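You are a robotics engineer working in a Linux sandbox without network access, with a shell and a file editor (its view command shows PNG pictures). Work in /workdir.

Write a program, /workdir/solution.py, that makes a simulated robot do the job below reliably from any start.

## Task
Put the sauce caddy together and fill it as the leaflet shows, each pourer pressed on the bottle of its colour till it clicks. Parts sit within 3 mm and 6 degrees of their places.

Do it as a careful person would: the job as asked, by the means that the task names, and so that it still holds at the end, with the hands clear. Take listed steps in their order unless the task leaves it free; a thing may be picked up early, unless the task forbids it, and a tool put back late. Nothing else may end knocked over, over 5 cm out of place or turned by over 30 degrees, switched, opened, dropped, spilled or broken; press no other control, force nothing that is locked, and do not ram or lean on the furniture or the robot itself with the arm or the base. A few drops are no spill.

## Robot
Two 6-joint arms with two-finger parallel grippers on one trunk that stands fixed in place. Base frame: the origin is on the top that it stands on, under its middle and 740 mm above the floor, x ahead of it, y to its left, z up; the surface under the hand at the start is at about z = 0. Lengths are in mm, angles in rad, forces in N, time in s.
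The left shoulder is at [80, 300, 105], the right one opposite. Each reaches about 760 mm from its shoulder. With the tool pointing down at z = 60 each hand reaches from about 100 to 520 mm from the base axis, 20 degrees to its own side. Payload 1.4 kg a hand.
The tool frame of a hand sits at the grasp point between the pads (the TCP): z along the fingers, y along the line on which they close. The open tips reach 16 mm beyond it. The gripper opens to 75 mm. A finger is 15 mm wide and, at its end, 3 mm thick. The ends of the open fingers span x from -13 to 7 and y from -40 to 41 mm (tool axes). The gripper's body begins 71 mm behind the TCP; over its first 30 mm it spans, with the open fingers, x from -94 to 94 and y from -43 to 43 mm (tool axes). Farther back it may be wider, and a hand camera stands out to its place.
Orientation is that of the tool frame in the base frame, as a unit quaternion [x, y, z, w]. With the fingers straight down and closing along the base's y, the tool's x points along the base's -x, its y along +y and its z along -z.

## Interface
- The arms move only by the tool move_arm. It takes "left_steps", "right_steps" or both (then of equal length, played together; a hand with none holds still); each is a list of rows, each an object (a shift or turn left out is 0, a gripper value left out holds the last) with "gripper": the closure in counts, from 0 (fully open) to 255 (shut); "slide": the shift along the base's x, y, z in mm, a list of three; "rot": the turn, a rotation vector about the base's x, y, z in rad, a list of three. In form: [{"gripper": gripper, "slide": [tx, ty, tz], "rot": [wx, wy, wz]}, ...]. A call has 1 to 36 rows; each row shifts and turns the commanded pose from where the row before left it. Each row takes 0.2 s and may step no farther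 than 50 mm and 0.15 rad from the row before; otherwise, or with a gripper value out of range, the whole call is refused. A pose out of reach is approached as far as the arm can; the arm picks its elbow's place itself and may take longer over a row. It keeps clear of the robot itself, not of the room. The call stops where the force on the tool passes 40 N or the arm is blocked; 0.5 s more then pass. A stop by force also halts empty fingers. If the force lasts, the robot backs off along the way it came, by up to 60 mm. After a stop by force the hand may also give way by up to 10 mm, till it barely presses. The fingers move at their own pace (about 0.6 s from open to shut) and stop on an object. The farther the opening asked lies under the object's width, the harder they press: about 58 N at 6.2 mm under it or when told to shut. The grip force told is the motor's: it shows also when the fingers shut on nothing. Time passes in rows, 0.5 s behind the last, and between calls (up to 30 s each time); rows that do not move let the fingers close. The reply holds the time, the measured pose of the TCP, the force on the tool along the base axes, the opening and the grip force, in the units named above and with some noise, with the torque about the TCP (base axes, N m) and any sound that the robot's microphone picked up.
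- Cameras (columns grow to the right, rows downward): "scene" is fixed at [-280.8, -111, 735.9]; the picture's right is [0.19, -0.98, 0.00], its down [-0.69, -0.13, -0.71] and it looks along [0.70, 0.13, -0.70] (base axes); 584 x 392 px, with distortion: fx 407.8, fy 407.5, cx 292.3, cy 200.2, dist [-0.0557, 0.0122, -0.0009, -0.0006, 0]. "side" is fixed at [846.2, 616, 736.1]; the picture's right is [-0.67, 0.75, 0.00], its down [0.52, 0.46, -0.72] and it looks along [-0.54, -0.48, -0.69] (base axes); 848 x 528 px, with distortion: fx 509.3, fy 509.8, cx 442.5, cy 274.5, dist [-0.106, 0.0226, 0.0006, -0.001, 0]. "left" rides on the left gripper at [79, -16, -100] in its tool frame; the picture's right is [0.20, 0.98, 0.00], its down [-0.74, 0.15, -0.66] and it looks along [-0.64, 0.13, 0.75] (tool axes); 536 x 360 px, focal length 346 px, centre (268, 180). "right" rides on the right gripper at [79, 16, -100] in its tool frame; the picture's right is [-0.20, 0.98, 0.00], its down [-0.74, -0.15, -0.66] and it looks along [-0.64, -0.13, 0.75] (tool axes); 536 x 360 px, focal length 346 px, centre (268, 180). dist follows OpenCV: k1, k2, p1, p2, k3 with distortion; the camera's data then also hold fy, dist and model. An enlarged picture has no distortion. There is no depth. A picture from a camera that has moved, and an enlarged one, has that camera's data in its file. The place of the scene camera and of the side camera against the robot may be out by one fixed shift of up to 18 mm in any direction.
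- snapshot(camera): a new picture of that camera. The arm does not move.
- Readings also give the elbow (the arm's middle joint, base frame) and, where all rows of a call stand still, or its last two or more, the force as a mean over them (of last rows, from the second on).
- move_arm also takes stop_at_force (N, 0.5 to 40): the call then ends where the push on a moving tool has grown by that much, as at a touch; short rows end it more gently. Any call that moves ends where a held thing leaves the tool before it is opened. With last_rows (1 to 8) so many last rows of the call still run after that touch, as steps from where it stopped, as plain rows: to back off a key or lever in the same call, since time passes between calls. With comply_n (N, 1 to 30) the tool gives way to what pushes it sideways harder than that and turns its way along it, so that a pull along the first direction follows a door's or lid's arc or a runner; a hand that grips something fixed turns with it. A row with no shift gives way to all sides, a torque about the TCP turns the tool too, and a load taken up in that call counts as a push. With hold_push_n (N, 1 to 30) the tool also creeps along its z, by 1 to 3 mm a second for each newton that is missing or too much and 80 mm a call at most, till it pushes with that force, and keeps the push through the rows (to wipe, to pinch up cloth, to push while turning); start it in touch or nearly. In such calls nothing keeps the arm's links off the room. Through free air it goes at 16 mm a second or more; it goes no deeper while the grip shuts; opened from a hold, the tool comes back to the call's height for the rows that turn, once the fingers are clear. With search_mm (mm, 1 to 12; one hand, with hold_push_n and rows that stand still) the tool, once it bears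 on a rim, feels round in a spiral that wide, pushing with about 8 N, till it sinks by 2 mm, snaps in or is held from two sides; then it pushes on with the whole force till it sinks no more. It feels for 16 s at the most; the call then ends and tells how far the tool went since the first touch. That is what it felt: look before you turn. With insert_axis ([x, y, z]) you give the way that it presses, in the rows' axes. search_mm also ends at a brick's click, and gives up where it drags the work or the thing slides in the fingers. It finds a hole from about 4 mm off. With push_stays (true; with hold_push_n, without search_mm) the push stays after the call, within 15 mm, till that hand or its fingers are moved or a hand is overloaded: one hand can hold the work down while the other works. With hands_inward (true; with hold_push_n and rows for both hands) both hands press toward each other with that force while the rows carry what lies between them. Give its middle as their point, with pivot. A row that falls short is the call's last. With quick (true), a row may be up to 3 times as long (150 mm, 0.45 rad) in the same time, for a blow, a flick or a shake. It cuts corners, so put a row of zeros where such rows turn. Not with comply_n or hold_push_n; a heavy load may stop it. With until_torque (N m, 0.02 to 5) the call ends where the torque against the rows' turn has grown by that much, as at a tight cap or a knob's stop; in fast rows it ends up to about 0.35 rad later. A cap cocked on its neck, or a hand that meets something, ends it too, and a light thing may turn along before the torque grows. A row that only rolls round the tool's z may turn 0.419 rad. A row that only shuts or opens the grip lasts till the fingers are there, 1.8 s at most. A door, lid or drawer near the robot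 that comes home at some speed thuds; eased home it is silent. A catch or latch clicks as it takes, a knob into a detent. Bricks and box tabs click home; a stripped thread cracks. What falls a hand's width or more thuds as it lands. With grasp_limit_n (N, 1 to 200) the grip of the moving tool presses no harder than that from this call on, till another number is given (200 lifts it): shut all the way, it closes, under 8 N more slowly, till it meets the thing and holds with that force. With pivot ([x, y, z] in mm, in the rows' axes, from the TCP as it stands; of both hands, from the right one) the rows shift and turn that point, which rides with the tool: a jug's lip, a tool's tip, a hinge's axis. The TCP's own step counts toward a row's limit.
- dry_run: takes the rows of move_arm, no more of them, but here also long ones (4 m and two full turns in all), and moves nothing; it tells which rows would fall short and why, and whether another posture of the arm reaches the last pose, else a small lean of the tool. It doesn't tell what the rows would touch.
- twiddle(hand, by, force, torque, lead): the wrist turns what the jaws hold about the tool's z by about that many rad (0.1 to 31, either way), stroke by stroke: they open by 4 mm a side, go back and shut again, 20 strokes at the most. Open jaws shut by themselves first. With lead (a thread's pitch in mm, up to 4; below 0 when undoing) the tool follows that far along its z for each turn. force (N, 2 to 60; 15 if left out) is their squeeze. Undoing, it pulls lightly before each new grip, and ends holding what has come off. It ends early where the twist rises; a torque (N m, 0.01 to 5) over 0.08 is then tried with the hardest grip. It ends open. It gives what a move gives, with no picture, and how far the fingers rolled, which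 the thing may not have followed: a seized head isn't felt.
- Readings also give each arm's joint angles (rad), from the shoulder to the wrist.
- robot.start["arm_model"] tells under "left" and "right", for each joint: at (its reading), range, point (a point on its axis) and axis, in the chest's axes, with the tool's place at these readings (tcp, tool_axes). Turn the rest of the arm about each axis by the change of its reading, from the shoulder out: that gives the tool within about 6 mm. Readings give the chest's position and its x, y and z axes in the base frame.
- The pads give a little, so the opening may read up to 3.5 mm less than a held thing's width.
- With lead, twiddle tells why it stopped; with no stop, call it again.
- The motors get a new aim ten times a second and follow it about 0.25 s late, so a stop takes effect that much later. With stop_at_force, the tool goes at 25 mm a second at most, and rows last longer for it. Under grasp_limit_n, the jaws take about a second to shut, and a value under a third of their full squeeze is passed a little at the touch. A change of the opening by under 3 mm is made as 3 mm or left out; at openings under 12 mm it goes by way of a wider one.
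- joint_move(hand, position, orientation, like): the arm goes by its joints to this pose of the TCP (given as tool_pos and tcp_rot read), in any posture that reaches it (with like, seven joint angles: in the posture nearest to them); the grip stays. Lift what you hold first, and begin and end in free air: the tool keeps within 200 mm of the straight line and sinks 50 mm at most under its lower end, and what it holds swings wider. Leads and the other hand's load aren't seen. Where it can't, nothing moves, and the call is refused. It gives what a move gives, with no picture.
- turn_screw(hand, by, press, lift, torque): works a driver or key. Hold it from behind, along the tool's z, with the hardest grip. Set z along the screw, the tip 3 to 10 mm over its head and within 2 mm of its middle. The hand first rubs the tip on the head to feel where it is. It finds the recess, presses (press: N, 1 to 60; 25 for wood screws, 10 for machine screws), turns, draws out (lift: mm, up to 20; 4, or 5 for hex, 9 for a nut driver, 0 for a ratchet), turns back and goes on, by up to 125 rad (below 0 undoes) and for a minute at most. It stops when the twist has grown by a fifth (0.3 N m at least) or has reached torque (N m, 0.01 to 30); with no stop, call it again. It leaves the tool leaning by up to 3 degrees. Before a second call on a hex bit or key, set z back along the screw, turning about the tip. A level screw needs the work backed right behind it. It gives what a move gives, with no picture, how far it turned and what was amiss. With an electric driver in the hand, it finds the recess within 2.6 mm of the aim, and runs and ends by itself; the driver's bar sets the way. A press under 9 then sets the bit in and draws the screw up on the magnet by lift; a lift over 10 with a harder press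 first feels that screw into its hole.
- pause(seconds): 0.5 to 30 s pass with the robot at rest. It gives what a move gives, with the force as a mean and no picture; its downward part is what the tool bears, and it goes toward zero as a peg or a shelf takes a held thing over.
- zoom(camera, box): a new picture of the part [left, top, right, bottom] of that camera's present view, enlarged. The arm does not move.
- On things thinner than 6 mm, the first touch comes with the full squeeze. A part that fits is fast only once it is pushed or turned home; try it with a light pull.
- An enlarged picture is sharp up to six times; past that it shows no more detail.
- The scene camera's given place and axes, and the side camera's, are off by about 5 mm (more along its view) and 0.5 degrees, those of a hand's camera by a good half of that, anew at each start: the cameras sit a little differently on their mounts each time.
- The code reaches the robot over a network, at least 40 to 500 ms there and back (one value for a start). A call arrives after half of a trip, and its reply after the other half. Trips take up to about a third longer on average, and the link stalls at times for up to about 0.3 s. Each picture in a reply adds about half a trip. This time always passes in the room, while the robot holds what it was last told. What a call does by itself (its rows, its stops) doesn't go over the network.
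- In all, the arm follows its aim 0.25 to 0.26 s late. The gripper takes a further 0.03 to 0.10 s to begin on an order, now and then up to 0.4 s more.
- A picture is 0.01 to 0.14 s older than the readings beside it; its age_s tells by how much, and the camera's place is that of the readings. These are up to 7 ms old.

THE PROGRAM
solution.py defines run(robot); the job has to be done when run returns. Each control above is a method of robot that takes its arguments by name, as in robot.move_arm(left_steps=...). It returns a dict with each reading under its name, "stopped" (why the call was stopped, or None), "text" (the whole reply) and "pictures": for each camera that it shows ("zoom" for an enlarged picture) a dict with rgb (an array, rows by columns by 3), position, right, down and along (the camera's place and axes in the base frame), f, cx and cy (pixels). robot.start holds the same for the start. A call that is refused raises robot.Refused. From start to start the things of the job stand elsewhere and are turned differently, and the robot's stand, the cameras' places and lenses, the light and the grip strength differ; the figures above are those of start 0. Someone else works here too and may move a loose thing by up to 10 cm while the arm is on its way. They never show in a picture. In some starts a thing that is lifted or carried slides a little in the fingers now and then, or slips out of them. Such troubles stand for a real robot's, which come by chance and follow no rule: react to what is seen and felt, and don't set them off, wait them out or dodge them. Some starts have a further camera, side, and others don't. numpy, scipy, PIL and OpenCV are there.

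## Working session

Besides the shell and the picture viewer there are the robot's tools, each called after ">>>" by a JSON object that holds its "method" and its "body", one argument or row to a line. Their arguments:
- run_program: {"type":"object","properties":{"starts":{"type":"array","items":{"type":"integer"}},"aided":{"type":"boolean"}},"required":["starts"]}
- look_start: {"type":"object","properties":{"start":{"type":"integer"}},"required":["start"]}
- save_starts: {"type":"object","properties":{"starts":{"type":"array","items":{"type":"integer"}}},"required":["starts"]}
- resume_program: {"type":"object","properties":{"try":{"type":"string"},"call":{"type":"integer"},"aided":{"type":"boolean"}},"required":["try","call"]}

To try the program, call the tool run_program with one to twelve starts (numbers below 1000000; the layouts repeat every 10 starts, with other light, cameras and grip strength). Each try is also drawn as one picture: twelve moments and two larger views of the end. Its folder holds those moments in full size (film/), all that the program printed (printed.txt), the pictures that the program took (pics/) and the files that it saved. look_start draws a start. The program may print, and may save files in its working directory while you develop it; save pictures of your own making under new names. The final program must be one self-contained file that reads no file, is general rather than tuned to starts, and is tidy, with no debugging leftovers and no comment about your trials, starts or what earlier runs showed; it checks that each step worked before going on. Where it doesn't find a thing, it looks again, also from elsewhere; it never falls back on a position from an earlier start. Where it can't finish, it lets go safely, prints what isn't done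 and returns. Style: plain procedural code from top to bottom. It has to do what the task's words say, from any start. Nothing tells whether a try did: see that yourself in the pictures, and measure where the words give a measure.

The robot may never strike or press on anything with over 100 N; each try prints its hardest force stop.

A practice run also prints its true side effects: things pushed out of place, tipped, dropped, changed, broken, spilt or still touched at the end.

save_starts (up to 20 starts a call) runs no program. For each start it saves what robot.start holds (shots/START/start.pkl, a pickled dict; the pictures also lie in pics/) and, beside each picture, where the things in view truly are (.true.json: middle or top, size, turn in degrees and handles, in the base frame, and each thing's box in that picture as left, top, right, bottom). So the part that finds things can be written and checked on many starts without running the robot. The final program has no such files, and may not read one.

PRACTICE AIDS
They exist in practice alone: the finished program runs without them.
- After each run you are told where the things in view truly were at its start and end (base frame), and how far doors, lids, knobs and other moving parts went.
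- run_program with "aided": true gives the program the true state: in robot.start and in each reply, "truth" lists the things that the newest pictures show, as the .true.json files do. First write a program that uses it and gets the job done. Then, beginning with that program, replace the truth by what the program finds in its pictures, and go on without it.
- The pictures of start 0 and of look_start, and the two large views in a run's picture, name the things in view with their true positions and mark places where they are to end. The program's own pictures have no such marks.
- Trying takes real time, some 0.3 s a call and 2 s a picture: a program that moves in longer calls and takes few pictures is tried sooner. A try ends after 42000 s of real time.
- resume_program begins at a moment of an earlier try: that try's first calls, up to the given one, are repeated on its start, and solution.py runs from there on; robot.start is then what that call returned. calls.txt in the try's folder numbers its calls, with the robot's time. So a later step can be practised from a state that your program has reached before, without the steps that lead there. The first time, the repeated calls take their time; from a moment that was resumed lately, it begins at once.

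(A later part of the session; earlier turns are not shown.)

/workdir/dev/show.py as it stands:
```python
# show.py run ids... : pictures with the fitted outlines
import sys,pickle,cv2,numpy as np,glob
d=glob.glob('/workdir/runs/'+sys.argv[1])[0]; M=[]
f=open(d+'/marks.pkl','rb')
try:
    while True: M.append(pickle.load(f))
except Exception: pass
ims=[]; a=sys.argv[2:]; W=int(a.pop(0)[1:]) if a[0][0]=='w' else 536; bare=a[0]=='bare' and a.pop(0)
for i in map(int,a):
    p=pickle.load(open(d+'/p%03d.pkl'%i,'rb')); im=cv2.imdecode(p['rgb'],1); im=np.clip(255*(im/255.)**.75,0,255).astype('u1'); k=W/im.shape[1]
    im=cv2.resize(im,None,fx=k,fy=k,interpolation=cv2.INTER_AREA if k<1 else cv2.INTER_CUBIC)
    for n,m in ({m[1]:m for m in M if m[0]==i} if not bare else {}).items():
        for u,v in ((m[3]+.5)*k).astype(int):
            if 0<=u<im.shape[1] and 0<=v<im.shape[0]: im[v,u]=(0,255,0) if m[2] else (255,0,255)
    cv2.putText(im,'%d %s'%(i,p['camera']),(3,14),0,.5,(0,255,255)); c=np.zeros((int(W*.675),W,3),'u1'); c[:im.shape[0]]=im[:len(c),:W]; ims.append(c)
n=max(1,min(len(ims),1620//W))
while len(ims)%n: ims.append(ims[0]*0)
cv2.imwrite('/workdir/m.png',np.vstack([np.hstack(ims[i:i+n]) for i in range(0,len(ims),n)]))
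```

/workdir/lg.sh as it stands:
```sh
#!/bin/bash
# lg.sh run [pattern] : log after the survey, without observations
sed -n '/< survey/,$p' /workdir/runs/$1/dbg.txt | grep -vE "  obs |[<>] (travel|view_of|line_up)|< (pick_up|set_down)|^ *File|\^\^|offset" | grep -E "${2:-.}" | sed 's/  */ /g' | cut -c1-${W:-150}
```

View /workdir/m.png

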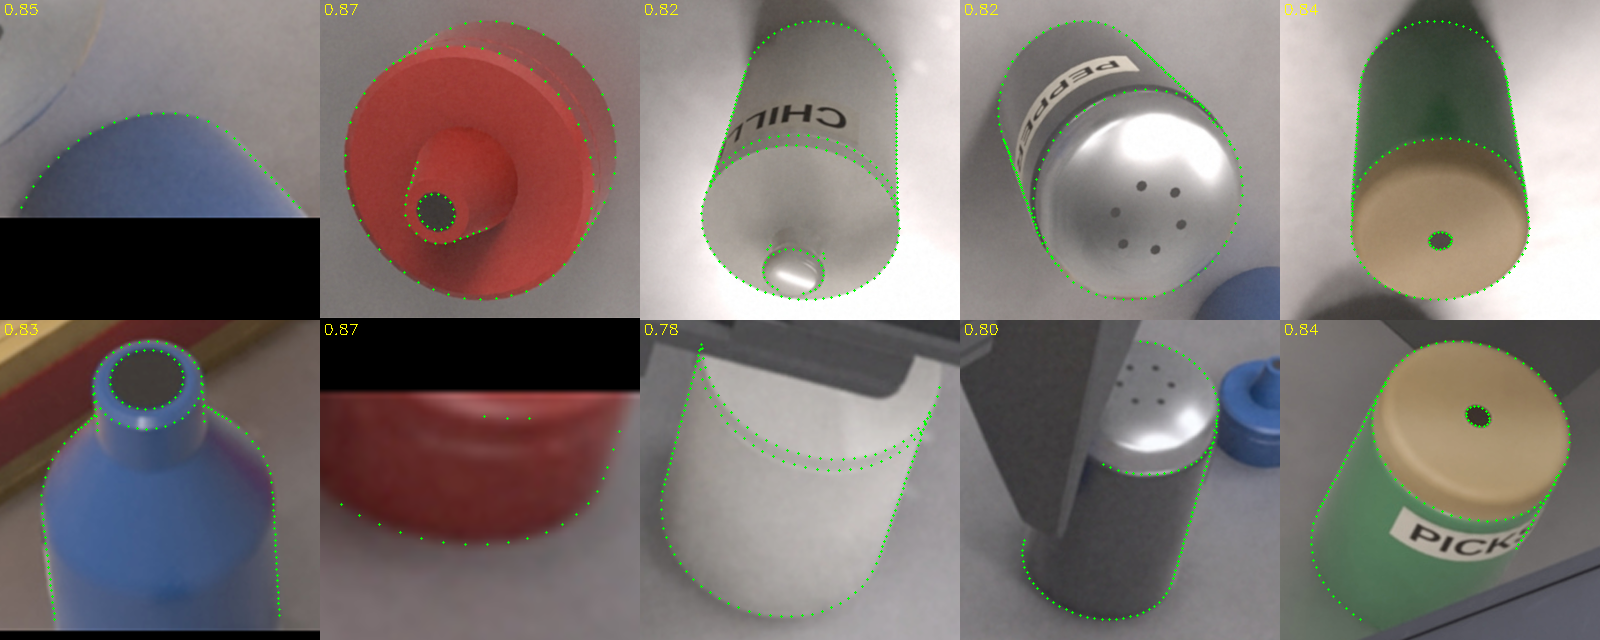

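>>> {"method": "run_program", "body": {
  "starts": [40,51,42,43,44,46,38],
  "aided": true
}}

```text
start 40: the program ran to its end; ended at 870 s after 692 calls; force stops 0; side effects: none; picture: runs/015_start40/film.png
truly, at the start (base frame, mm): caddy middle [515.0, 100.0, 23.0], turned 48.0 degrees; divider middle [514.0, 443.0, 25.0], turned -157.0 degrees; divider middle [537.0, 388.0, 25.0], turned -157.0 degrees; handle board middle [560.0, 333.0, 80.0], turned -157.0 degrees; soy bottle middle [426.0, -61.0, 52.0], turned 59.0 degrees; vinegar bottle middle [196.0, -35.0, 52.0], turned 80.0 degrees; oil bottle middle [136.0, -142.0, 52.0], turned -58.0 degrees; chilli pot middle [23.0, 153.0, 39.0], turned -118.0 degrees; pepper shaker middle [165.0, 55.0, 39.0], turned -43.0 degrees; toothpick pot middle [301.0, 27.0, 35.0], turned -32.0 degrees; red pourer middle [290.0, 288.0, 15.0], turned -61.0 degrees; blue pourer middle [153.0, 206.0, 15.0], turned -45.0 degrees; yellow pourer middle [342.0, -16.0, 15.0], turned -40.0 degrees; divider holder middle [537.0, 388.0, 9.0], turned -157.0 degrees; leaflet middle [610.0, -106.0, 133.0], turned -135.0 degrees
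truly, at the end (base frame, mm): caddy middle [383.0, 173.0, 23.0], turned 27.0 degrees; divider middle [356.0, 161.0, 26.0], turned 117.0 degrees; divider middle [409.0, 187.0, 26.0], turned 117.0 degrees; handle board middle [382.0, 174.0, 81.0], turned -153.0 degrees; soy bottle middle [317.0, 173.0, 58.0], turned 86.0 degrees; vinegar bottle middle [369.0, 201.0, 58.0], turned 137.0 degrees; oil bottle middle [422.0, 227.0, 58.0], turned 0.0 degrees; chilli pot middle [343.0, 121.0, 45.0], turned -141.0 degrees; pepper shaker middle [396.0, 148.0, 45.0], turned -35.0 degrees; toothpick pot middle [448.0, 175.0, 41.0], turned -5.0 degrees; red pourer middle [317.0, 173.0, 112.0], turned -84.0 degrees; blue pourer middle [369.0, 201.0, 112.0], turned 163.0 degrees; yellow pourer middle [422.0, 227.0, 112.0], turned 58.0 degrees

start 51: the program ran to its end; ended at 1271 s after 1252 calls; force stops 0; side effects: none; picture: runs/015_start51/film.png
truly, at the start (base frame, mm): caddy middle [453.0, -60.0, 23.0], turned 30.0 degrees; divider middle [747.0, -49.0, 25.0], turned 166.0 degrees; divider middle [732.0, -108.0, 25.0], turned 166.0 degrees; handle board middle [717.0, -166.0, 80.0], turned 166.0 degrees; soy bottle middle [89.0, -8.0, 52.0], turned -177.0 degrees; vinegar bottle middle [249.0, 49.0, 52.0], turned -118.0 degrees; oil bottle middle [201.0, -106.0, 52.0], turned -159.0 degrees; chilli pot middle [273.0, -204.0, 39.0], turned -128.0 degrees; pepper shaker middle [365.0, 96.0, 39.0], turned 12.0 degrees; toothpick pot middle [71.0, -101.0, 35.0], turned -26.0 degrees; red pourer middle [272.0, 159.0, 15.0], turned 152.0 degrees; blue pourer middle [544.0, 77.0, 15.0], turned 118.0 degrees; yellow pourer middle [272.0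, -36.0, 15.0], turned 123.0 degrees; leaflet middle [514.0, -360.0, 133.0], turned -178.0 degrees; divider holder middle [732.0, -108.0, 9.0], turned 166.0 degrees
truly, at the end (base frame, mm): caddy middle [382.0, -93.0, 23.0], turned 26.0 degrees; divider middle [355.0, -105.0, 26.0], turned -64.0 degrees; divider middle [409.0, -80.0, 26.0], turned -64.0 degrees; handle board middle [381.0, -93.0, 81.0], turned -154.0 degrees; soy bottle middle [314.0, -91.0, 58.0], turned -11.0 degrees; vinegar bottle middle [369.0, -66.0, 58.0], turned -63.0 degrees; oil bottle middle [422.0, -43.0, 58.0], turned 96.0 degrees; chilli pot middle [340.0, -145.0, 45.0], turned 168.0 degrees; pepper shaker middle [393.0, -119.0, 45.0], turned 128.0 degrees; toothpick pot middle [71.0, -101.0, 35.0], turned -26.0 degrees; red pourer middle [314.0, -91.0, 112.0], turned 57.0 degrees; blue pourer middle [369.0, -66.0, 112.0], turned 82.0 degrees; yellow pourer middle [422.0, -43.0, 112.0], turned 78.0 degrees; leaflet middle [514.0, -360.0, 133.0], turned -178.0 degrees; divider holder middle [733.0, -109.0, 9.0], turned 166.0 degrees
on.py", line 1856, in keep_trying
    raise RuntimeError("gave up")
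RuntimeError: gave up

start 42: the program ran to its end; ended at 1446 s after 1151 calls; force stops 0; side effects: none; picture: runs/015_start42/film.png
truly, at the start (base frame, mm): caddy middle [334.0, 119.0, 23.0], turned 121.0 degrees; divider middle [508.0, 488.0, 25.0], turned -153.0 degrees; divider middle [535.0, 435.0, 25.0], turned -153.0 degrees; handle board middle [562.0, 381.0, 80.0], turned -153.0 degrees; soy bottle middle [436.0, 13.0, 52.0], turned 124.0 degrees; vinegar bottle middle [53.0, -70.0, 52.0], turned -40.0 degrees; oil bottle middle [455.0, 277.0, 52.0], turned 172.0 degrees; chilli pot middle [246.0, 28.0, 39.0], turned 139.0 degrees; pepper shaker middle [178.0, -92.0, 39.0], turned 116.0 degrees; toothpick pot middle [255.0, 328.0, 35.0], turned 64.0 degrees; red pourer middle [158.0, -10.0, 15.0], turned -81.0 degrees; blue pourer middle [348.0, 323.0, 15.0], turned 151.0 degrees; yellow pourer middle [351.0, -93.0, 15.0], turned 53.0 degrees; leaflet middle [567.0, -70.0, 133.0], turned -137.0 degrees; divider holder middle [535.0, 435.0, 9.0], turned -153.0 degrees
truly, at the end (base frame, mm): caddy middle [337.0, 119.0, 23.0], turned 121.0 degrees; divider middle [352.0, 94.0, 26.0], turned -148.0 degrees; divider middle [321.0, 144.0, 26.0], turned -149.0 degrees; handle board middle [337.0, 119.0, 81.0], turned 121.0 degrees; soy bottle middle [342.0, 52.0, 58.0], turned -105.0 degrees; vinegar bottle middle [305.0, 105.0, 58.0], turned -164.0 degrees; oil bottle middle [283.0, 154.0, 58.0], turned -86.0 degrees; chilli pot middle [246.0, 28.0, 39.0], turned 139.0 degrees; pepper shaker middle [178.0, -92.0, 39.0], turned 116.0 degrees; toothpick pot middle [255.0, 328.0, 35.0], turned 64.0 degrees; red pourer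 middle [342.0, 52.0, 112.0], turned -100.0 degrees; blue pourer middle [305.0, 105.0, 112.0], turned -111.0 degrees; yellow pourer middle [351.0, -93.0, 15.0], turned 53.0 degrees; leaflet middle [567.0, -70.0, 133.0], turned -137.0 degrees; divider holder middle [535.0, 433.0, 9.0], turned -153.0 degrees
on.py", line 1856, in keep_trying
    raise RuntimeError("gave up")
RuntimeError: gave up

start 43: the program ran to its end; ended at 1049 s after 792 calls; force stops 0; side effects: none; picture: runs/015_start43/film.png
truly, at the start (base frame, mm): caddy middle [437.0, 26.0, 23.0], turned -89.0 degrees; divider middle [715.0, 93.0, 25.0], turned 166.0 degrees; divider middle [701.0, 34.0, 25.0], turned 166.0 degrees; handle board middle [686.0, -24.0, 80.0], turned 166.0 degrees; soy bottle middle [306.0, -21.0, 52.0], turned 30.0 degrees; vinegar bottle middle [316.0, 73.0, 52.0], turned 111.0 degrees; oil bottle middle [211.0, -113.0, 52.0], turned -89.0 degrees; chilli pot middle [384.0, 201.0, 39.0], turned -35.0 degrees; pepper shaker middle [232.0, 119.0, 39.0], turned -113.0 degrees; toothpick pot middle [21.0, -151.0, 35.0], turned -124.0 degrees; red pourer middle [1.0, 92.0, 15.0], turned -65.0 degrees; blue pourer middle [160.0, 131.0, 15.0], turned 91.0 degrees; yellow pourer middle [185.0, 4.0, 15.0], turned -152.0 degrees; leaflet middle [354.0, -351.0, 133.0], turned -174.0 degrees; divider holder middle [701.0, 34.0, 9.0], turned 166.0 degrees
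truly, at the end (base frame, mm): caddy middle [381.0, 227.0, 23.0], turned -39.0 degrees; divider middle [358.0, 246.0, 26.0], turned -129.0 degrees; divider middle [405.0, 209.0, 26.0], turned -129.0 degrees; handle board middle [382.0, 227.0, 81.0], turned 141.0 degrees; soy bottle middle [355.0, 289.0, 58.0], turned 83.0 degrees; vinegar bottle middle [401.0, 251.0, 58.0], turned -5.0 degrees; oil bottle middle [445.0, 214.0, 58.0], turned -8.0 degrees; chilli pot middle [316.0, 242.0, 45.0], turned -3.0 degrees; pepper shaker middle [363.0, 205.0, 45.0], turned 44.0 degrees; toothpick pot middle [409.0, 168.0, 41.0], turned 97.0 degrees; red pourer middle [355.0, 289.0, 112.0], turned -94.0 degrees; blue pourer middle [401.0, 251.0, 112.0], turned -169.0 degrees; yellow pourer middle [445.0, 214.0, 112.0], turned -91.0 degrees; leaflet middle [354.0, -351.0, 133.0], turned -174.0 degrees

start 44: the program ran to its end; ended at 959 s after 827 calls; force stops 0; side effects: none; picture: runs/015_start44/film.png
truly, at the start (base frame, mm): caddy middle [404.0, -106.0, 23.0], turned 50.0 degrees; divider middle [637.0, 119.0, 25.0], turned 176.0 degrees; divider middle [633.0, 59.0, 25.0], turned 176.0 degrees; handle board middle [629.0, -1.0, 80.0], turned 176.0 degrees; soy bottle middle [28.0, 104.0, 52.0], turned -68.0 degrees; vinegar bottle middle [242.0, -210.0, 52.0], turned -19.0 degrees; oil bottle middle [213.0, -121.0, 52.0], turned -84.0 degrees; chilli pot middle [190.0, 15.0, 39.0], turned 32.0 degrees; pepper shaker middle [46.0, -101.0, 39.0], turned -23.0 degrees; toothpick pot middle [347.0, 115.0, 35.0], turned -76.0 degrees; red pourer middle [258.0, 86.0, 15.0], turned -36.0 degrees; blue pourer middle [179.0, 78.0, 15.0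], turned -166.0 degrees; yellow pourer middle [489.0, 119.0, 15.0], turned 116.0 degrees; leaflet middle [521.0, -377.0, 133.0], turned -176.0 degrees; divider holder middle [633.0, 59.0, 9.0], turned 176.0 degrees
truly, at the end (base frame, mm): caddy middle [326.0, -89.0, 23.0], turned 62.0 degrees; divider middle [312.0, -115.0, 26.0], turned 152.0 degrees; divider middle [339.0, -62.0, 26.0], turned 152.0 degrees; handle board middle [325.0, -89.0, 81.0], turned 62.0 degrees; soy bottle middle [271.0, -126.0, 58.0], turned 105.0 degrees; vinegar bottle middle [299.0, -74.0, 58.0], turned -17.0 degrees; oil bottle middle [326.0, -22.0, 58.0], turned -172.0 degrees; chilli pot middle [325.0, -153.0, 45.0], turned -35.0 degrees; pepper shaker middle [352.0, -102.0, 45.0], turned -170.0 degrees; toothpick pot middle [378.0, -50.0, 41.0], turned -163.0 degrees; red pourer middle [271.0, -126.0, 112.0], turned -84.0 degrees; blue pourer middle [299.0, -74.0, 112.0], turned 177.0 degrees; yellow pourer middle [326.0, -22.0, 112.0], turned 78.0 degrees

start 46: the program ran to its end; ended at 855 s after 737 calls; force stops 0; side effects: none; picture: runs/015_start46/film.png
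truly, at the start (base frame, mm): caddy middle [455.0, 135.0, 23.0], turned 41.0 degrees; divider middle [491.0, 481.0, 25.0], turned -146.0 degrees; divider middle [525.0, 431.0, 25.0], turned -146.0 degrees; handle board middle [558.0, 381.0, 80.0], turned -146.0 degrees; soy bottle middle [146.0, 165.0, 52.0], turned -23.0 degrees; vinegar bottle middle [348.0, -230.0, 52.0], turned 59.0 degrees; oil bottle middle [172.0, -4.0, 52.0], turned 85.0 degrees; chilli pot middle [211.0, 58.0, 39.0], turned 53.0 degrees; pepper shaker middle [380.0, 323.0, 39.0], turned 126.0 degrees; toothpick pot middle [455.0, -185.0, 35.0], turned 93.0 degrees; red pourer middle [66.0, 147.0, 15.0], turned -40.0 degrees; blue pourer middle [345.0, 28.0, 15.0], turned -77.0 degrees; yellow pourer middle [420.0, -123.0, 15.0], turned 139.0 degrees; divider holder middle [525.0, 431.0, 9.0], turned -146.0 degrees; leaflet middle [689.0, -2.0, 133.0], turned -143.0 degrees
truly, at the end (base frame, mm): caddy middle [371.0, 191.0, 23.0], turned 21.0 degrees; divider middle [343.0, 181.0, 26.0], turned 111.0 degrees; divider middle [398.0, 202.0, 26.0], turned 111.0 degrees; handle board middle [370.0, 191.0, 81.0], turned -159.0 degrees; soy bottle middle [304.0, 197.0, 58.0], turned 129.0 degrees; vinegar bottle middle [359.0, 219.0, 58.0], turned 137.0 degrees; oil bottle middle [414.0, 240.0, 58.0], turned 137.0 degrees; chilli pot middle [326.0, 143.0, 45.0], turned -106.0 degrees; pepper shaker middle [381.0, 165.0, 45.0], turned -63.0 degrees; toothpick pot middle [436.0, 186.0, 41.0], turned 175.0 degrees; red pourer middle [304.0, 197.0, 112.0], turned 72.0 degrees; blue pourer middle [359.0, 219.0, 112.0], turned 165.0 degrees; yellow pourer middle [414.0, 240.0, 112.0], turned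 -180.0 degrees

start 38: the program ran to its end; ended at 2216 s after 2172 calls; force stops 0; side effects: sc handle is still touched; picture: runs/015_start38/film.png
truly, at the start (base frame, mm): caddy middle [293.0, 331.0, 23.0], turned -14.0 degrees; divider middle [566.0, 444.0, 25.0], turned -139.0 degrees; divider middle [605.0, 399.0, 25.0], turned -139.0 degrees; handle board middle [645.0, 354.0, 80.0], turned -139.0 degrees; soy bottle middle [185.0, -228.0, 52.0], turned 48.0 degrees; vinegar bottle middle [400.0, -38.0, 52.0], turned -152.0 degrees; oil bottle middle [390.0, 84.0, 52.0], turned -141.0 degrees; chilli pot middle [241.0, 0.0, 39.0], turned 52.0 degrees; pepper shaker middle [446.0, 29.0, 39.0], turned 134.0 degrees; toothpick pot middle [470.0, 131.0, 35.0], turned -105.0 degrees; red pourer middle [170.0, 98.0, 15.0], turned -116.0 degrees; blue pourer middle [345.0, -130.0, 15.0], turned 115.0 degrees; yellow pourer middle [268.0, 137.0, 15.0], turned 103.0 degrees; divider holder middle [605.0, 399.0, 9.0], turned -139.0 degrees; leaflet middle [584.0, -125.0, 133.0], turned -136.0 degrees
truly, at the end (base frame, mm): caddy middle [328.0, 347.0, 23.0], turned -28.0 degrees; divider middle [302.0, 361.0, 26.0], turned -118.0 degrees; divider middle [354.0, 333.0, 26.0], turned -118.0 degrees; handle board middle [346.0, 333.0, 177.0], turned 151.0 degrees; soy bottle middle [185.0, -228.0, 52.0], turned 48.0 degrees; vinegar bottle middle [400.0, -38.0, 52.0], turned -152.0 degrees; oil bottle middle [390.0, 84.0, 52.0], turned -141.0 degrees; chilli pot middle [241.0, 0.0, 39.0], turned 52.0 degrees; pepper shaker middle [446.0, 29.0, 39.0], turned 134.0 degrees; toothpick pot middle [470.0, 131.0, 35.0], turned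 -105.0 degrees; red pourer middle [170.0, 98.0, 15.0], turned -116.0 degrees; blue pourer middle [345.0, -130.0, 15.0], turned 115.0 degrees; yellow pourer middle [268.0, 137.0, 15.0], turned 103.0 degrees; divider holder middle [608.0, 397.0, 9.0], turned -139.0 degrees
on.py", line 1856, in keep_trying
    raise RuntimeError("gave up")
RuntimeError: gave up
```

```bash
cd /workdir; ls runs/015_start40 | grep -v "^p[0-9]"; ls runs | tail -3; ls runs/015_start40/pics | tail -4; for s in 51 42 38; do echo == $s; ./lg.sh 015_start$s "SETBACK|plan|placed|lowered" | cut -c1-110 | awk '{k=$2" "$3" "$4; if (k!=p) print; p=k}' | tail -32; done
```

```text
calls.txt
dbg.txt
end.pkl
film
film.png
marks.pkl
pics
printed.txt
solution.py
start.pkl
survey.pkl
015_start44
015_start46
015_start51
738_zoom.json
738_zoom.png
739_zoom.json
739_zoom.png
== 51
 663 plan drag holder right cost 1.8 [] [ 94.6 35.2 0.1 0. -0. -15.9]
 685 plan red bottle right cost 0.4 tilt 0 [ 0. 0. 64.]
 722 lowered red bottle h 4.7 F [ 0.7 -0.8 -0.9]
 727 placed red bottle [ 1.1 2.2 0. 0. 0. -0. ]
 727 plan red bottle right cost 0.6 tilt 0 [ 0. 0. 64.]
 748 placed red bottle [ 1. -0.5 0. -0. 0. -0. ]
 748 plan blue bottle right cost 1.0 tilt 10 [ 0. 0. 64.]
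 788 lowered blue bottle h 4.7 F [ 1.1 1.2 -0.5]
 798 placed blue bottle [ 1. -0.3 0. -0. -0. -0. ]
 798 plan yellow bottle left cost 0.9 tilt 20 [ 0. 0. 64.]
 864 lowered yellow bottle h 4.6 F [ 2. -3. 0.1]
 873 placed yellow bottle [-1.6 -0.3 -0. -0. -0. 0. ]
 873 plan red pourer right cost 0.9 tilt 20 [ 0. 0. 19.]
 916 lowered red pourer h 10.0 F [-1.2 -1. -0.8]
 930 placed red pourer [-0.1 -0.1 0.5 0.2 -0.2 -0. ]
 930 plan red bottle right cost 0.6 tilt 0 [ 0. 0. 64.]
 957 placed red bottle [ 1.2 -0.6 -0. 0. -0. 0. ]
 957 plan blue pourer left cost 1.8 tilt 40 [ 0. 0. 19.]
1004 lowered blue pourer h 4.7 F [ 0.2 -0.8 0.2]
1033 placed blue pourer [-0.1 0. 0.8 -0. -0.2 -0. ]
1033 plan blue bottle left cost 4.4 tilt 50 [ 0. 0. 64.]
1057 placed blue bottle [-0.1 0.5 -0. -0. 0. -0. ]
1057 plan yellow pourer right cost 0.9 tilt 20 [ 0. 0. 19.]
1090 lowered yellow pourer h 3.5 F [2.8 1.7 0.8]
1100 placed yellow pourer [ 0. -0. 0.7 0.1 0.1 0. ]
1100 plan chilli pot right cost 0.8 tilt 0 [ 0. 0. 60.]
1126 lowered chilli pot h 5.2 F [-0.7 0.4 0.2]
1131 placed chilli pot [-0. -0.9 -0. -0. 0. -0. ]
1131 plan pepper shaker right cost 1.7 tilt 20 [ 0. 0. 60.]
1155 SETBACK no way for the pepper shaker
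1261 lowered pepper shaker h 3.7 F [-3.8 -0.2 -2.1]
1270 placed pepper shaker [-1.6 -1.4 0. 0. 0. 0. ]
== 42
 351 placed handle board [-0.3 0. 0.3 -0.1 0.1 0.1]
 351 plan red bottle left cost 0.7 tilt 10 [ 0. 0. 64.]
 415 lowered red bottle h 6.3 F [ 0. -0.1 -0.8]
 424 placed red bottle [-1.7 -0.4 -0. 0. -0. 0. ]
 424 plan blue bottle left cost 1.0 tilt 0 [ 0. 0. 64.]
 484 lowered blue bottle h 5.4 F [ 0.7 0.2 -0.7]
 495 placed blue bottle [-1.3 0.2 -0. -0. -0. 0. ]
 495 plan yellow bottle left cost 0.7 tilt 10 [ 0. 0. 64.]
 568 lowered yellow bottle h 4.0 F [-1.3 0.3 -0.8]
 576 placed yellow bottle [-1.6 0.4 -0. -0. -0. -0. ]
 576 plan red pourer left cost 0.8 tilt 20 [ 0. 0. 19.]
 614 lowered red pourer h 4.1 F [ 0.5 -1.5 1.1]
 627 placed red pourer [ 0.1 0. 1.8 0.1 0.2 -0. ]
 627 plan red bottle left cost 0.8 tilt 10 [ 0. 0. 64.]
 654 placed red bottle [-1. 0.2 -0. 0. -0. 0. ]
 654 plan blue pourer left cost 0.7 tilt 10 [ 0. 0. 19.]
 719 lowered blue pourer h 11.1 F [-1.4 0.1 -0.3]
 896 SETBACK the blue pourer does not go in
 933 lowered blue pourer h 11.7 F [-0.4 0.9 0.3]
1105 SETBACK the blue pourer does not go in
1148 lowered blue pourer h 11.8 F [ 0.1 -0.7 0.7]
1309 placed blue pourer [ 0.1 0.1 3.5 -0.6 0.9 0. ]
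1309 plan blue pourer left cost 1.0 tilt 20 [ 0. 0. 19.]
1329 SETBACK the fingers missed the blue pourer
1329 plan blue pourer left cost 1.1 tilt 20 [ 0. 0. 19.]
1356 SETBACK the fingers missed the blue pourer
1356 plan blue pourer left cost 1.2 tilt 20 [ 0. 0. 19.]
1386 SETBACK the fingers missed the blue pourer
1386 plan blue pourer left cost 1.2 tilt 20 [ 0. 0. 19.]
1411 SETBACK the fingers missed the blue pourer
1411 plan blue pourer left cost 1.2 tilt 20 [ 0. 0. 19.]
1436 SETBACK the fingers missed the blue pourer
== 38
 142 plan first divider left cost 0.6 tilt 20 [-22. 0. 33.]
 220 lowered first divider h 37.6 F [-0.7 -0.4 -0.8]
 238 placed first divider [-0.3 -0.1 -0. -0. -0.2 0. ]
 238 plan second divider left cost 1.1 tilt 30 [-22. 0. 33.]
 285 lowered second divider h 4.6 F [-0.7 0.6 0.2]
 290 placed second divider [ 0.6 -0.2 -0.1 -0.1 0.3 -0.1]
 290 plan handle board left cost 1.9 tilt 40 [-37. 0. 65.]
 354 lowered handle board h 40.0 F [-0.4 0.7 -1.5]
 532 SETBACK the handle board does not go in
 582 lowered handle board h 38.8 F [ 0.4 -0.3 -1.5]
 795 SETBACK the handle board does not go in
 838 lowered handle board h 38.7 F [-0.3 -1.3 -1.9]
1043 SETBACK the handle board does not go in
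1086 lowered handle board h 39.8 F [-0.9 -1.2 -1.4]
1299 SETBACK the handle board does not go in
1326 lowered handle board h 38.8 F [-1.4 -0.5 -1.2]
1498 SETBACK the handle board does not go in
1548 lowered handle board h 39.1 F [-1.9 -0.8 -0.5]
1741 SETBACK the handle board does not go in
1785 lowered handle board h 38.5 F [-0.3 -1.4 -1.4]
1991 SETBACK the handle board does not go in
2026 lowered handle board h 39.5 F [-0.5 -1.1 -0.8]
2206 SETBACK the handle board does not go in
```

```bash
cd /workdir && sed -n '/^ 290 plan handle/,/^ 400/p' runs/015_start38/dbg.txt | sed 's/  */ /g' | cut -c1-130 | grep -v "travel" | head -48; tail -5 runs/015_start38/dbg.txt | cut -c1-230
```

```text
 290 plan handle board left cost 1.9 tilt 40 [-37. 0. 65.]
 290 > pick_up handle board left
 297 obs 77 side holder OK sup 0.75 d2 21 n 496 step [-0.2 1.5 0.2 -0. 0. 0.1] sig [0.4 0.4 0.5]
 297 obs 76 scene holder OK sup 0.77 d2 20 n 369 step [ 0.1 1.3 -0.2 -0. -0. 0. ] sig [0.5 0.4 0.5]
 297 obs 75 left holder OK sup 0.78 d2 2 n 303 step [ 0.4 -0. -0.1 0.1 0. 0.1] sig [0.8 1.1 1.2]
 297 obs 75 left handle board OK sup 0.80 d2 6 n 310 step [-0.9 0. -0.4 0.1 -0.3 0.5] sig [1. 0.5 0.7]
 297 obs 77 side handle board OK sup 0.83 d2 6 n 261 step [ 0.9 0.8 0.3 -0. 0.1 -0. ] sig [0.8 0.4 0.6]
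 297 obs 76 scene handle board OK sup 0.83 d2 4 n 119 step [-0.3 0.4 0.2 -0.1 0. 0.1] sig [0.5 0.4 0.6]
 310 gripped handle board width 5.3 force 58.2
 312 < pick_up None cpu 0.6
 312 > lead_in handle board caddy
 318 obs 79 scene handle board NO sup 0.63 d2 32 n 364 step [-1.4 -1.8 -4.2 -0.3 -1.2 -1.1] sig [1. 0.8 1.3]
 318 obs 80 side handle board OK sup 0.60 d2 12 n 188 step [-1.9 -1.3 -0.1 -0.7 -1.2 -0. ] sig [1. 0.8 1.2]
 318 obs 78 left handle board OK sup 0.73 d2 8 n 132 step [ 0.3 -0.2 1.5 0.2 0.1 -0.1] sig [0.5 0.5 1. ]
 318 obs 80 side caddy OK sup 0.85 d2 1 n 344 step [ 0. 0.2 0. -0. 0. 0. ] sig [0.6 0.6 0.4]
 318 obs 79 scene caddy OK sup 0.80 d2 1 n 382 step [-0.3 -0.2 -0.1 0. -0. -0. ] sig [0.4 0.5 0.5]
 318 obs 78 left caddy OK sup 0.86 d2 7 n 194 step [ 1.2 1.8 2.2 0.3 -0.2 0. ] sig [0.8 0.8 1. ]
 326 obs 82 scene handle board OK sup 0.66 d2 21 n 350 step [ 0.5 -0.3 -1.9 0.3 0.1 -0.5] sig [0.6 0.6 0.8]
 326 obs 83 side handle board OK sup 0.62 d2 11 n 184 step [ 0.1 1. -0.6 -0. -0.1 0.2] sig [0.4 0.4 0.6]
 326 obs 81 left handle board OK sup 0.72 d2 6 n 139 step [ 0.2 -0.1 0.5 0.1 0.1 -0. ] sig [0.4 0.3 0.5]
 326 obs 83 side caddy OK sup 0.86 d2 1 n 339 step [ 0.2 -0.1 0. -0. 0. 0. ] sig [0.4 0.4 0.4]
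 326 obs 82 scene caddy OK sup 0.79 d2 0 n 381 step [-0.2 -0.1 0. -0. -0. 0. ] sig [0.3 0.5 0.5]
 326 obs 81 left caddy OK sup 0.83 d2 1 n 201 step [-0.3 -0. -0.3 0. 0.1 0. ] sig [0.5 0.5 0.5]
 335 obs 85 scene handle board OK sup 0.63 d2 12 n 351 step [-0.3 -0.3 -0.7 0.1 0. -0.2] sig [0.4 0.5 0.6]
 335 obs 86 side handle board OK sup 0.60 d2 11 n 183 step [-0.1 0.7 -0.3 -0.1 -0.2 0.2] sig [0.4 0.4 0.5]
 335 obs 84 left handle board OK sup 0.71 d2 2 n 140 step [ 0.1 -0. 0.2 0. 0.1 -0. ] sig [0.4 0.3 0.4]
 335 obs 86 side caddy OK sup 0.86 d2 0 n 338 step [ 0.2 -0.1 0. -0. 0. -0. ] sig [0.4 0.4 0.4]
 335 obs 85 scene caddy OK sup 0.78 d2 0 n 377 step [-0.2 -0. 0. -0. -0. 0. ] sig [0.3 0.4 0.4]
 335 obs 84 left caddy OK sup 0.84 d2 0 n 201 step [ 0. -0.1 0. 0. -0. -0. ] sig [0.5 0.4 0.4]
 344 obs 88 scene handle board OK sup 0.63 d2 18 n 351 step [ 0.1 -0.4 -0.9 0.1 0.1 -0.2] sig [0.4 0.4 0.5]
 344 obs 89 side handle board OK sup 0.59 d2 2 n 182 step [-0.1 -0. -0. -0. -0.1 0. ] sig [0.3 0.3 0.5]
 344 obs 87 left handle board OK sup 0.72 d2 5 n 144 step [ 0.2 -0. 0.2 0.1 0.1 -0. ] sig [0.4 0.3 0.4]
 344 obs 89 side caddy OK sup 0.86 d2 0 n 339 step [ 0.2 0. 0. -0. 0. 0. ] sig [0.4 0.4 0.4]
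 344 obs 88 scene caddy OK sup 0.79 d2 0 n 377 step [-0.2 0. 0.1 -0. -0. 0. ] sig [0.3 0.4 0.4]
 344 obs 87 left caddy OK sup 0.84 d2 2 n 201 step [ 0. 0.5 0. 0. -0. 0.1] sig [0.4 0.4 0.3]
 354 STOPPED stopped in row 4 (left hand): touch
 354 lowered handle board h 40.0 F [-0.4 0.7 -1.5]
 355 obs 91 scene handle board OK sup 0.62 d2 3 n 347 step [-0.3 0. 0.1 0. 0. -0.2] sig [0.7 0.4 0.8]
 355 obs 92 side handle board OK sup 0.56 d2 12 n 217 step [-0.1 0.7 -0.5 -0.1 -0.1 0.2] sig [0.4 0.3 0.5]
 355 obs 90 left handle board OK sup 0.71 d2 13 n 144 step [ 0.3 -0.1 0.7 0.2 0.2 0.1] sig [0.4 0.3 0.5]
 355 obs 92 side caddy OK sup 0.86 d2 1 n 332 step [ 0.2 -0.1 0. -0. 0. -0. ] sig [0.6 0.6 0.4]
 355 obs 91 scene caddy OK sup 0.82 d2 1 n 373 step [-0.3 0.1 0.1 -0. -0. -0. ] sig [0.4 0.5 0.4]
 355 obs 90 left caddy OK sup 0.84 d2 1 n 187 step [-0. -0.2 -0.1 0. 0. -0.1] sig [0.5 0.4 0.4]
 364 obs 94 scene handle board OK sup 0.64 d2 12 n 352 step [ 0.1 -0.4 -0.8 0. 0.1 -0.2] sig [0.4 0.4 0.5]
 364 obs 95 side handle board OK sup 0.63 d2 15 n 181 step [ 0.7 -0. 0. -0. -0.3 0. ] sig [0.4 0.3 0.5]
 364 obs 93 left handle board OK sup 0.72 d2 1 n 147 step [ 0.1 0. 0.1 0. 0.1 -0. ] sig [0.4 0.3 0.4]
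 364 obs 95 side caddy OK sup 0.85 d2 0 n 339 step [ 0.1 0.1 0. -0. 0. 0. ] sig [0.4 0.4 0.4]
 364 obs 94 scene caddy OK sup 0.80 d2 0 n 379 step [-0.1 0.1 0.1 -0. -0. 0. ] sig [0.3 0.4 0.4]
2207 left offset [0.74, 0.83, 3.15, -3.28, -0.8, 0.18] sag [0.0, 0.02, -0.23, 0.16, -0.36, 0.02] backlash [-0.02, 0.17, 0.01, 0.13, 0.08, 0.01] slack [0.07, 0.17, 0.03, -0.15, 0.17, -0.12] eye [-2.1 -0.6 -2.8 -0.3 -0.1 -0.1]
2207 right offset [-0.61, 0.64, 0.86, 0.12, 1.19, -4.05] sag [0.0, 0.06, 0.11, 0.03, 0.7, 0.0] backlash [-0.03, -0.09, 0.0, 0.0, 0.18, 0.0] slack [0.03, 0.0, -0.03, -0.05, -0.02, -0.01] eye [ 0.4  0.7  0.7  0.1  0.  -0.1]
2207 stand [-2.4  5.9  5.8 -0.1 -1.2  1.2]
2207 scene [ 0.1  6.5 -0.4 -0.6 -0.4 -0.3]
2207 side [ 5.5 -1.6  6.9 -0.3  0.3 -0.2]
```

```bash
cd /workdir/dev && python3 show.py 015_start38 78 79 80 87 88 89
```

```text
(no output)
```

View /workdir/m.png

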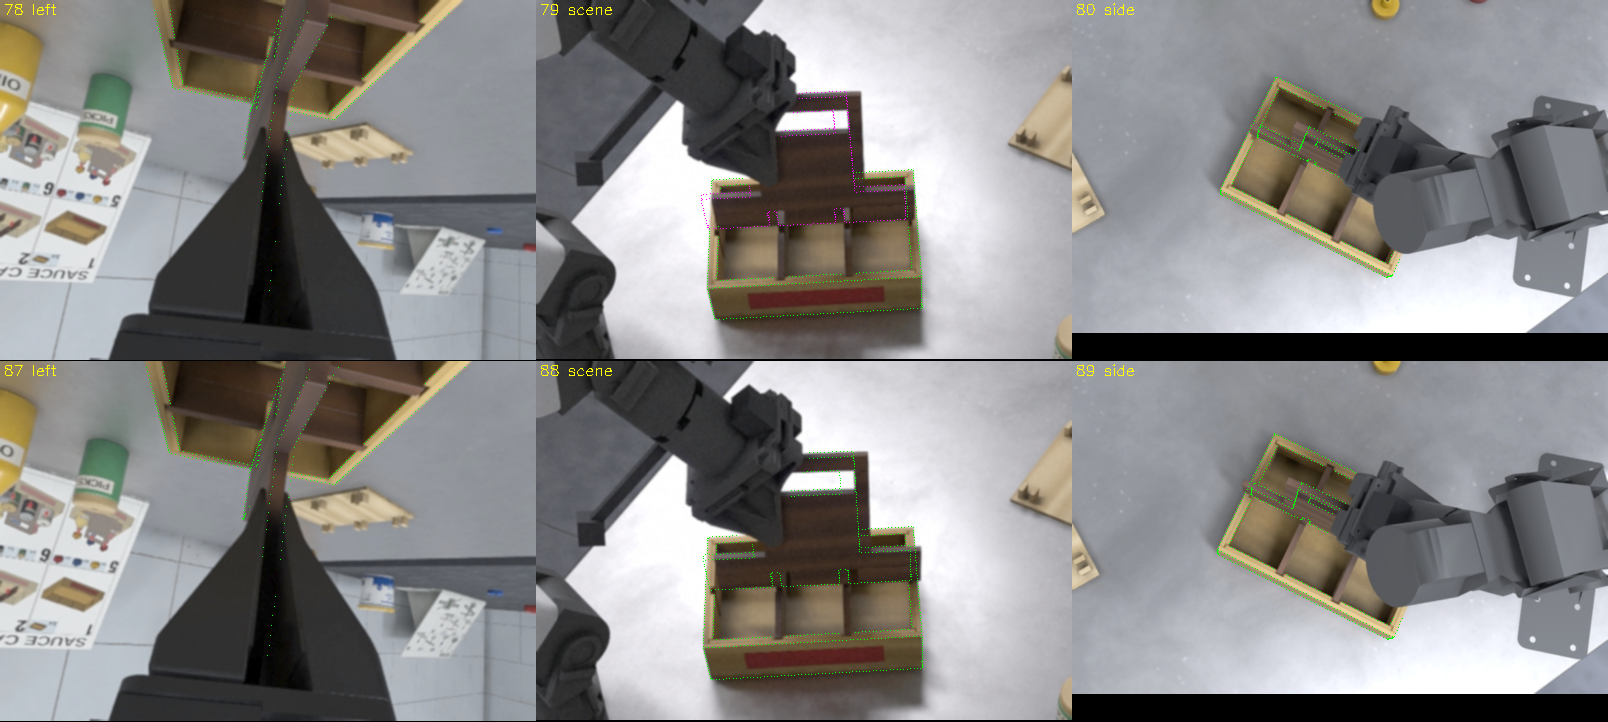

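```bash
cd /workdir && sed -n '/^ 576 plan red pourer/,/^ 745/p' runs/015_start42/dbg.txt | sed 's/  */ /g' | cut -c1-120 | grep -vE "travel|caddy OK" | head -75; cd dev; python3 - <<'E'
import re
t=open('/workdir/runs/015_start42/dbg.txt').read(); print(re.findall(r'gripped (\w+ \w+) width ([\d.]+)',t))
E
```

```text
 576 plan red pourer left cost 0.8 tilt 20 [ 0. 0. 19.]
 576 > pick_up red pourer left
 586 obs 143 left red pourer OK sup 0.84 d2 1 n 117 step [ 0.4 0.6 0.4 -0. -0. 0. ] sig [1.2 1.4 0.8]
 597 gripped red pourer width 27.5 force 53.9
 598 < pick_up None cpu 0.2
 598 > lead_in red pourer red bottle
 604 obs 144 left red pourer OK sup 0.83 d2 4 n 96 step [-0.4 0.1 1. -0.1 0.8 0. ] sig [0.9 0.6 1. ]
 604 obs 146 side red pourer OK sup 0.80 d2 3 n 69 step [ 0.3 -0.4 0.5 0. 0.3 -0. ] sig [0.8 0.7 0.9]
 604 obs 145 scene red pourer OK sup 0.81 d2 0 n 67 step [ 0. -0. -0.1 -0. -0. 0. ] sig [0.7 0.4 0.6]
 604 obs 144 left red bottle OK sup 0.82 d2 2 n 99 step [ 0.1 -0.1 -0.2 -0.1 -0.1 0. ] sig [0.9 0.8 0.5]
 604 obs 146 side red bottle OK sup 0.80 d2 5 n 52 step [-0.3 -0.4 -0.1 0. 0. 0. ] sig [0.5 0.6 0.4]
 604 obs 145 scene red bottle OK sup 0.79 d2 1 n 58 step [-0. -0.1 -0.1 0. 0. -0. ] sig [0.4 0.4 0.3]
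 610 obs 147 left red pourer OK sup 0.84 d2 1 n 81 step [-0.2 0.1 0. -0.1 0.1 0. ] sig [0.5 0.3 0.4]
 610 obs 149 side red pourer OK sup 0.75 d2 2 n 54 step [ 0.4 0.1 0.4 0. 0.1 -0. ] sig [0.7 0.5 0.6]
 610 obs 148 scene red pourer OK sup 0.78 d2 0 n 48 step [ 0. 0. 0.1 0. -0. 0. ] sig [0.6 0.4 0.6]
 610 obs 149 side red bottle OK sup 0.83 d2 3 n 39 step [-0.3 -0.3 -0.1 0. 0. 0. ] sig [0.5 0.5 0.4]
 610 obs 148 scene red bottle OK sup 0.81 d2 2 n 53 step [-0. -0.3 -0.2 0. 0. -0. ] sig [0.4 0.4 0.3]
 610 obs 147 left red bottle OK sup 0.79 d2 3 n 44 step [ 0.1 0.1 0.2 -0.1 -0. 0. ] sig [0.5 0.5 0.5]
 614 lowered red pourer h 4.1 F [ 0.5 -1.5 1.1]
 614 < lead_in None cpu 1.1
 614 truth red pourer err [-5.6 -1.6 2.9] tilt 1
 614 truth red bottle err [-5.4 1. -0.5] tilt 0
 614 > set_down red pourer red bottle
 614 > press_on red pourer red bottle
 615 press 0 off [-0.2 -1.9 1.9 -0.6 -0. -0.3] F [-0.7 0.9 3.1]
 617 press 2 off [-0.1 -2.4 1.8 -1. -0.3 -0.2] F [ 0.7 -1.1 8. ]
 618 press 5 off [ 0.5 -2.9 1.3 -1.5 -0.3 -0.2] F [ 1.2 -1.2 12.2]
 619 press 8 off [ 0.6 -3.4 0.5 -2.3 -0.8 -0.2] F [-0.4 -0.3 15.6]
 621 KEY heard snap
 621 press 10 off [ 0.5 -3.1 -0.4 -2.4 -0.7 -0.2] F [-0.3 0. 18.9]
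 622 ease 5 off [ 0.8 -1.8 0.2 -2.1 -0.5 -0. ] F [-2.8 0.2 7.5]
 624 ease 2 off [ 0.3 -0.2 1. -1.6 -0.5 -0.1] F [-2.1 -0.3 0.2]
 624 < press_on None cpu 0.0
 624 seated red pourer F [-2.1 -0.3 0.2] [ 0.3 0.3 1. 0.4 -1.6 -0.1]
 627 obs 152 side red bottle OK sup 0.79 d2 1 n 41 step [-0.9 -0.4 -0. 0. 0. 0. ] sig [1.1 1.1 0.4]
 627 obs 151 scene red bottle OK sup 0.82 d2 3 n 42 step [ 0.1 -0.5 -0.1 0. 0. -0. ] sig [0.6 0.6 0.4]
 627 obs 150 left red pourer OK sup 0.80 d2 5 n 90 step [ 1.1 0.1 1.8 0.2 0.1 -0. ] sig [0.8 0.6 1.2]
 627 obs 152 side red pourer OK sup 0.79 d2 3 n 74 step [ 0.4 0.1 0.7 -0. 0.1 -0. ] sig [0.6 0.4 0.7]
 627 obs 151 scene red pourer OK sup 0.79 d2 1 n 29 step [-0. 0. -0.2 0. -0.1 0. ] sig [0.6 0.3 0.6]
 627 placed red pourer [ 0.1 0. 1.8 0.1 0.2 -0. ]
 627 < set_down None cpu 0.4
 627 truth red pourer err [-5. 1.1 3.5] tilt 0
 627 truth red bottle err [-5. 1.3 -0.5] tilt 0
 627 plan red bottle left cost 0.8 tilt 10 [ 0. 0. 64.]
 627 > pick_up red bottle left
 635 obs 153 left red bottle OK sup 0.84 d2 1 n 43 step [ 0.3 -0.7 -0.2 -0. 0. -0. ] sig [1.3 1.3 0.7]
 644 gripped red bottle width 42.7 force 35.8
 646 < pick_up None cpu 0.4
 646 > set_down red bottle caddy
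 650 seated red bottle F [ 1.2 -0.1 1.6] [ 0.1 0.1 0.2 -0.1 0. -0.1]
 654 obs 158 side red bottle OK sup 0.79 d2 1 n 39 step [-0.8 0.2 -0. 0. -0. 0. ] sig [1.1 1.1 0.4]
 654 obs 157 scene red bottle OK sup 0.81 d2 3 n 44 step [-0.5 -0.3 -0.1 0. -0. 0. ] sig [0.8 0.4 0.3]
 654 placed red bottle [-1. 0.2 -0. 0. -0. 0. ]
 654 < set_down None cpu 0.3
 654 truth red bottle err [-5. 1.8 -0.5] tilt 0
 654 truth caddy err [-5.9 -0.5 0.2] yaw 0.3 tilt 0
 654 plan blue pourer left cost 0.7 tilt 10 [ 0. 0. 19.]
 654 > pick_up blue pourer left
 669 obs 159 left blue pourer OK sup 0.80 d2 2 n 116 step [ 0.3 1.7 0.2 0. -0. 0. ] sig [1.4 1.3 0.7]
 679 gripped blue pourer width 27.6 force 53.5
 680 < pick_up None cpu 0.4
 680 > lead_in blue pourer blue bottle
 696 obs 160 left blue pourer OK sup 0.84 d2 1 n 91 step [ 0.5 0.1 0.3 -0. 0.2 -0. ] sig [0.9 0.6 1. ]
 696 obs 162 side blue pourer OK sup 0.81 d2 3 n 56 step [ 0.6 0.5 1. 0.1 0. -0.1] sig [0.7 0.7 0.9]
 696 obs 161 scene blue pourer OK sup 0.77 d2 1 n 52 step [ 0. -0. 0.4 0. -0.1 0. ] sig [0.5 0.5 0.6]
 696 obs 160 left blue bottle OK sup 0.83 d2 0 n 71 step [-0.1 0.3 0.1 -0. -0. 0. ] sig [0.8 0.7 0.4]
 696 obs 162 side blue bottle OK sup 0.81 d2 0 n 46 step [-0.1 -0.2 -0.1 0. -0. -0. ] sig [0.5 0.5 0.4]
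 696 obs 161 scene blue bottle OK sup 0.80 d2 1 n 54 step [-0. -0. -0. 0. 0. 0.] sig [0.4 0.4 0.3]
 701 obs 163 left blue pourer OK sup 0.83 d2 1 n 73 step [-0. -0. -0.3 -0. 0.1 -0. ] sig [0.4 0.4 0.5]
 701 obs 165 side blue pourer OK sup 0.82 d2 2 n 45 step [-0.5 0. -0.2 -0. -0. 0. ] sig [0.5 0.5 0.6]
 701 obs 164 scene blue pourer OK sup 0.80 d2 0 n 45 step [-0.1 0.1 0.1 0. 0. 0. ] sig [0.5 0.4 0.5]
 701 obs 165 side blue bottle OK sup 0.82 d2 1 n 37 step [ 0. 0. 0. -0. -0. -0.] sig [0.5 0.5 0.4]
 701 obs 164 scene blue bottle OK sup 0.82 d2 1 n 31 step [-0.1 -0.1 -0.1 0. -0. -0. ] sig [0.4 0.4 0.3]
 706 obs 166 left blue pourer OK sup 0.84 d2 1 n 74 step [ 0. -0.1 -0.1 -0. -0. -0. ] sig [0.4 0.3 0.5]
 706 obs 168 side blue pourer OK sup 0.81 d2 1 n 45 step [-0.1 0.1 -0. 0. -0. 0. ] sig [0.5 0.5 0.5]
[('first divider', '5.2'), ('second divider', '5.2'), ('handle board', '5.2'), ('red bottle', '42.7'), ('blue bottle', '42.8'), ('yellow bottle', '42.7'), ('red pourer', '27.5'), ('red bottle', '42.7'), ('blue pourer', '27.6'), ('blue pourer', '6.2'), ('blue pourer', '7.2'), ('blue pourer', '7.7'), ('blue pourer', '7.8'), ('blue pourer', '7.4')]
```

```bash
cd /workdir && sed -n '/^ 706 obs 168/,/^ 760/p' runs/015_start42/dbg.txt | sed 's/  */ /g' | cut -c1-120 | grep -vE "travel|caddy OK|side|scene" | head -20; sed -n '/^1148/,/^1312/p' runs/015_start42/dbg.txt | sed 's/  */ /g' | cut -c1-120 | grep -vE "travel| obs " | tail -32;  tail -5 runs/015_start42/dbg.txt | cut -c1-230 | head -1; cd dev; python3 crop.py 015_start42 "blue pourer" 166 167 168 169
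```

```text
1436 Traceback (most recent call last):
 File "solution.py", line 1941, in run
 try: _run(robot)
 ~~~~^^^^^^^
 File "solution.py", line 1871, in run
 keep_trying(lambda: misplacement(name) < (1 if name in POURERS else 0.6), lambda: advance(name))
 ~~~~~~~~~~~^^^^^^^^^^^^^^^^^^^^^^^^^^^^^^^^^^^^^^^^^^^^^^^^^^^^^^^^^^^^^^^^^^^^^^^^^^^^^^^^^^^^^
 File "solution.py", line 1856, in keep_trying
 raise RuntimeError("gave up")
RuntimeError: gave up

1436 truth leaflet err [ 3.9 -34.2 0. ] yaw 1.6 tilt 0
1436 truth caddy err [-5.6 -0.4 0.6] yaw 0.4 tilt 0
1436 truth holder err [-3.3 0.6 -0.3] yaw -0.0 tilt 0
1436 truth first divider err [-4.9 -0.5 0.3] yaw 179.4 tilt 0
1436 truth second divider err [-5. -0.3 0.5] yaw -179.7 tilt 0
1436 truth handle board err [-5.6 -0. 0.9] yaw -179.6 tilt 0
1436 truth red bottle err [-4.6 1.9 -0.1] tilt 0
1436 truth blue bottle err [ 3. 6. -0.3] tilt 0
1436 truth yellow bottle err [-5.9 0.1 -0.3] tilt 0
1436 truth red pourer err [-4.5 1.9 3.9] tilt 0
1436 truth blue pourer err [ 4.5 10.4 8.6] tilt 0
1436 truth yellow pourer err [-6. -1.8 1. ] tilt 0
1436 truth toothpick pot err [-5.8 0.2 -0. ] tilt 0
1436 truth pepper shaker err [-6.5 -1.1 -0.1] tilt 0
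1436 truth chilli pot err [-6.2 -1.1 0. ] tilt 0
1436 cpu 106
1436 left offset [0.19, 1.15, -0.19, 1.37, 0.16, 1.43] sag [0.0, 0.01, -0.01, 0.32, -0.02, -0.0] backlash [-0.03, 0.33, 
1436 right offset [-0.18, 0.7, 0.72, 0.61, -0.23, 0.83] sag [0.0, 0.04, -0.02, 0.28, 0.17, -0.0] backlash [-0.13, 0.0, 0
1436 stand [ 1.4 0.3 -2. -0.3 -1.4 -0.1]
1436 scene [ 8.6 7.6 5.7 -0.6 -0. 0.2]
1436 side [6. 6.1 1.1 0. 0.1 0.2]
1436 left offset [0.19, 1.15, -0.19, 1.37, 0.16, 1.43] sag [0.0, 0.01, -0.01, 0.32, -0.02, -0.0] backlash [-0.03, 0.33, -0.0, -0.03, 0.16, -0.0] slack [-0.03, -0.0, -0.02, -0.02, 0.03, -0.05] eye [-0.8  2.2 -4.3  0.1  0.1 -0.3]
```

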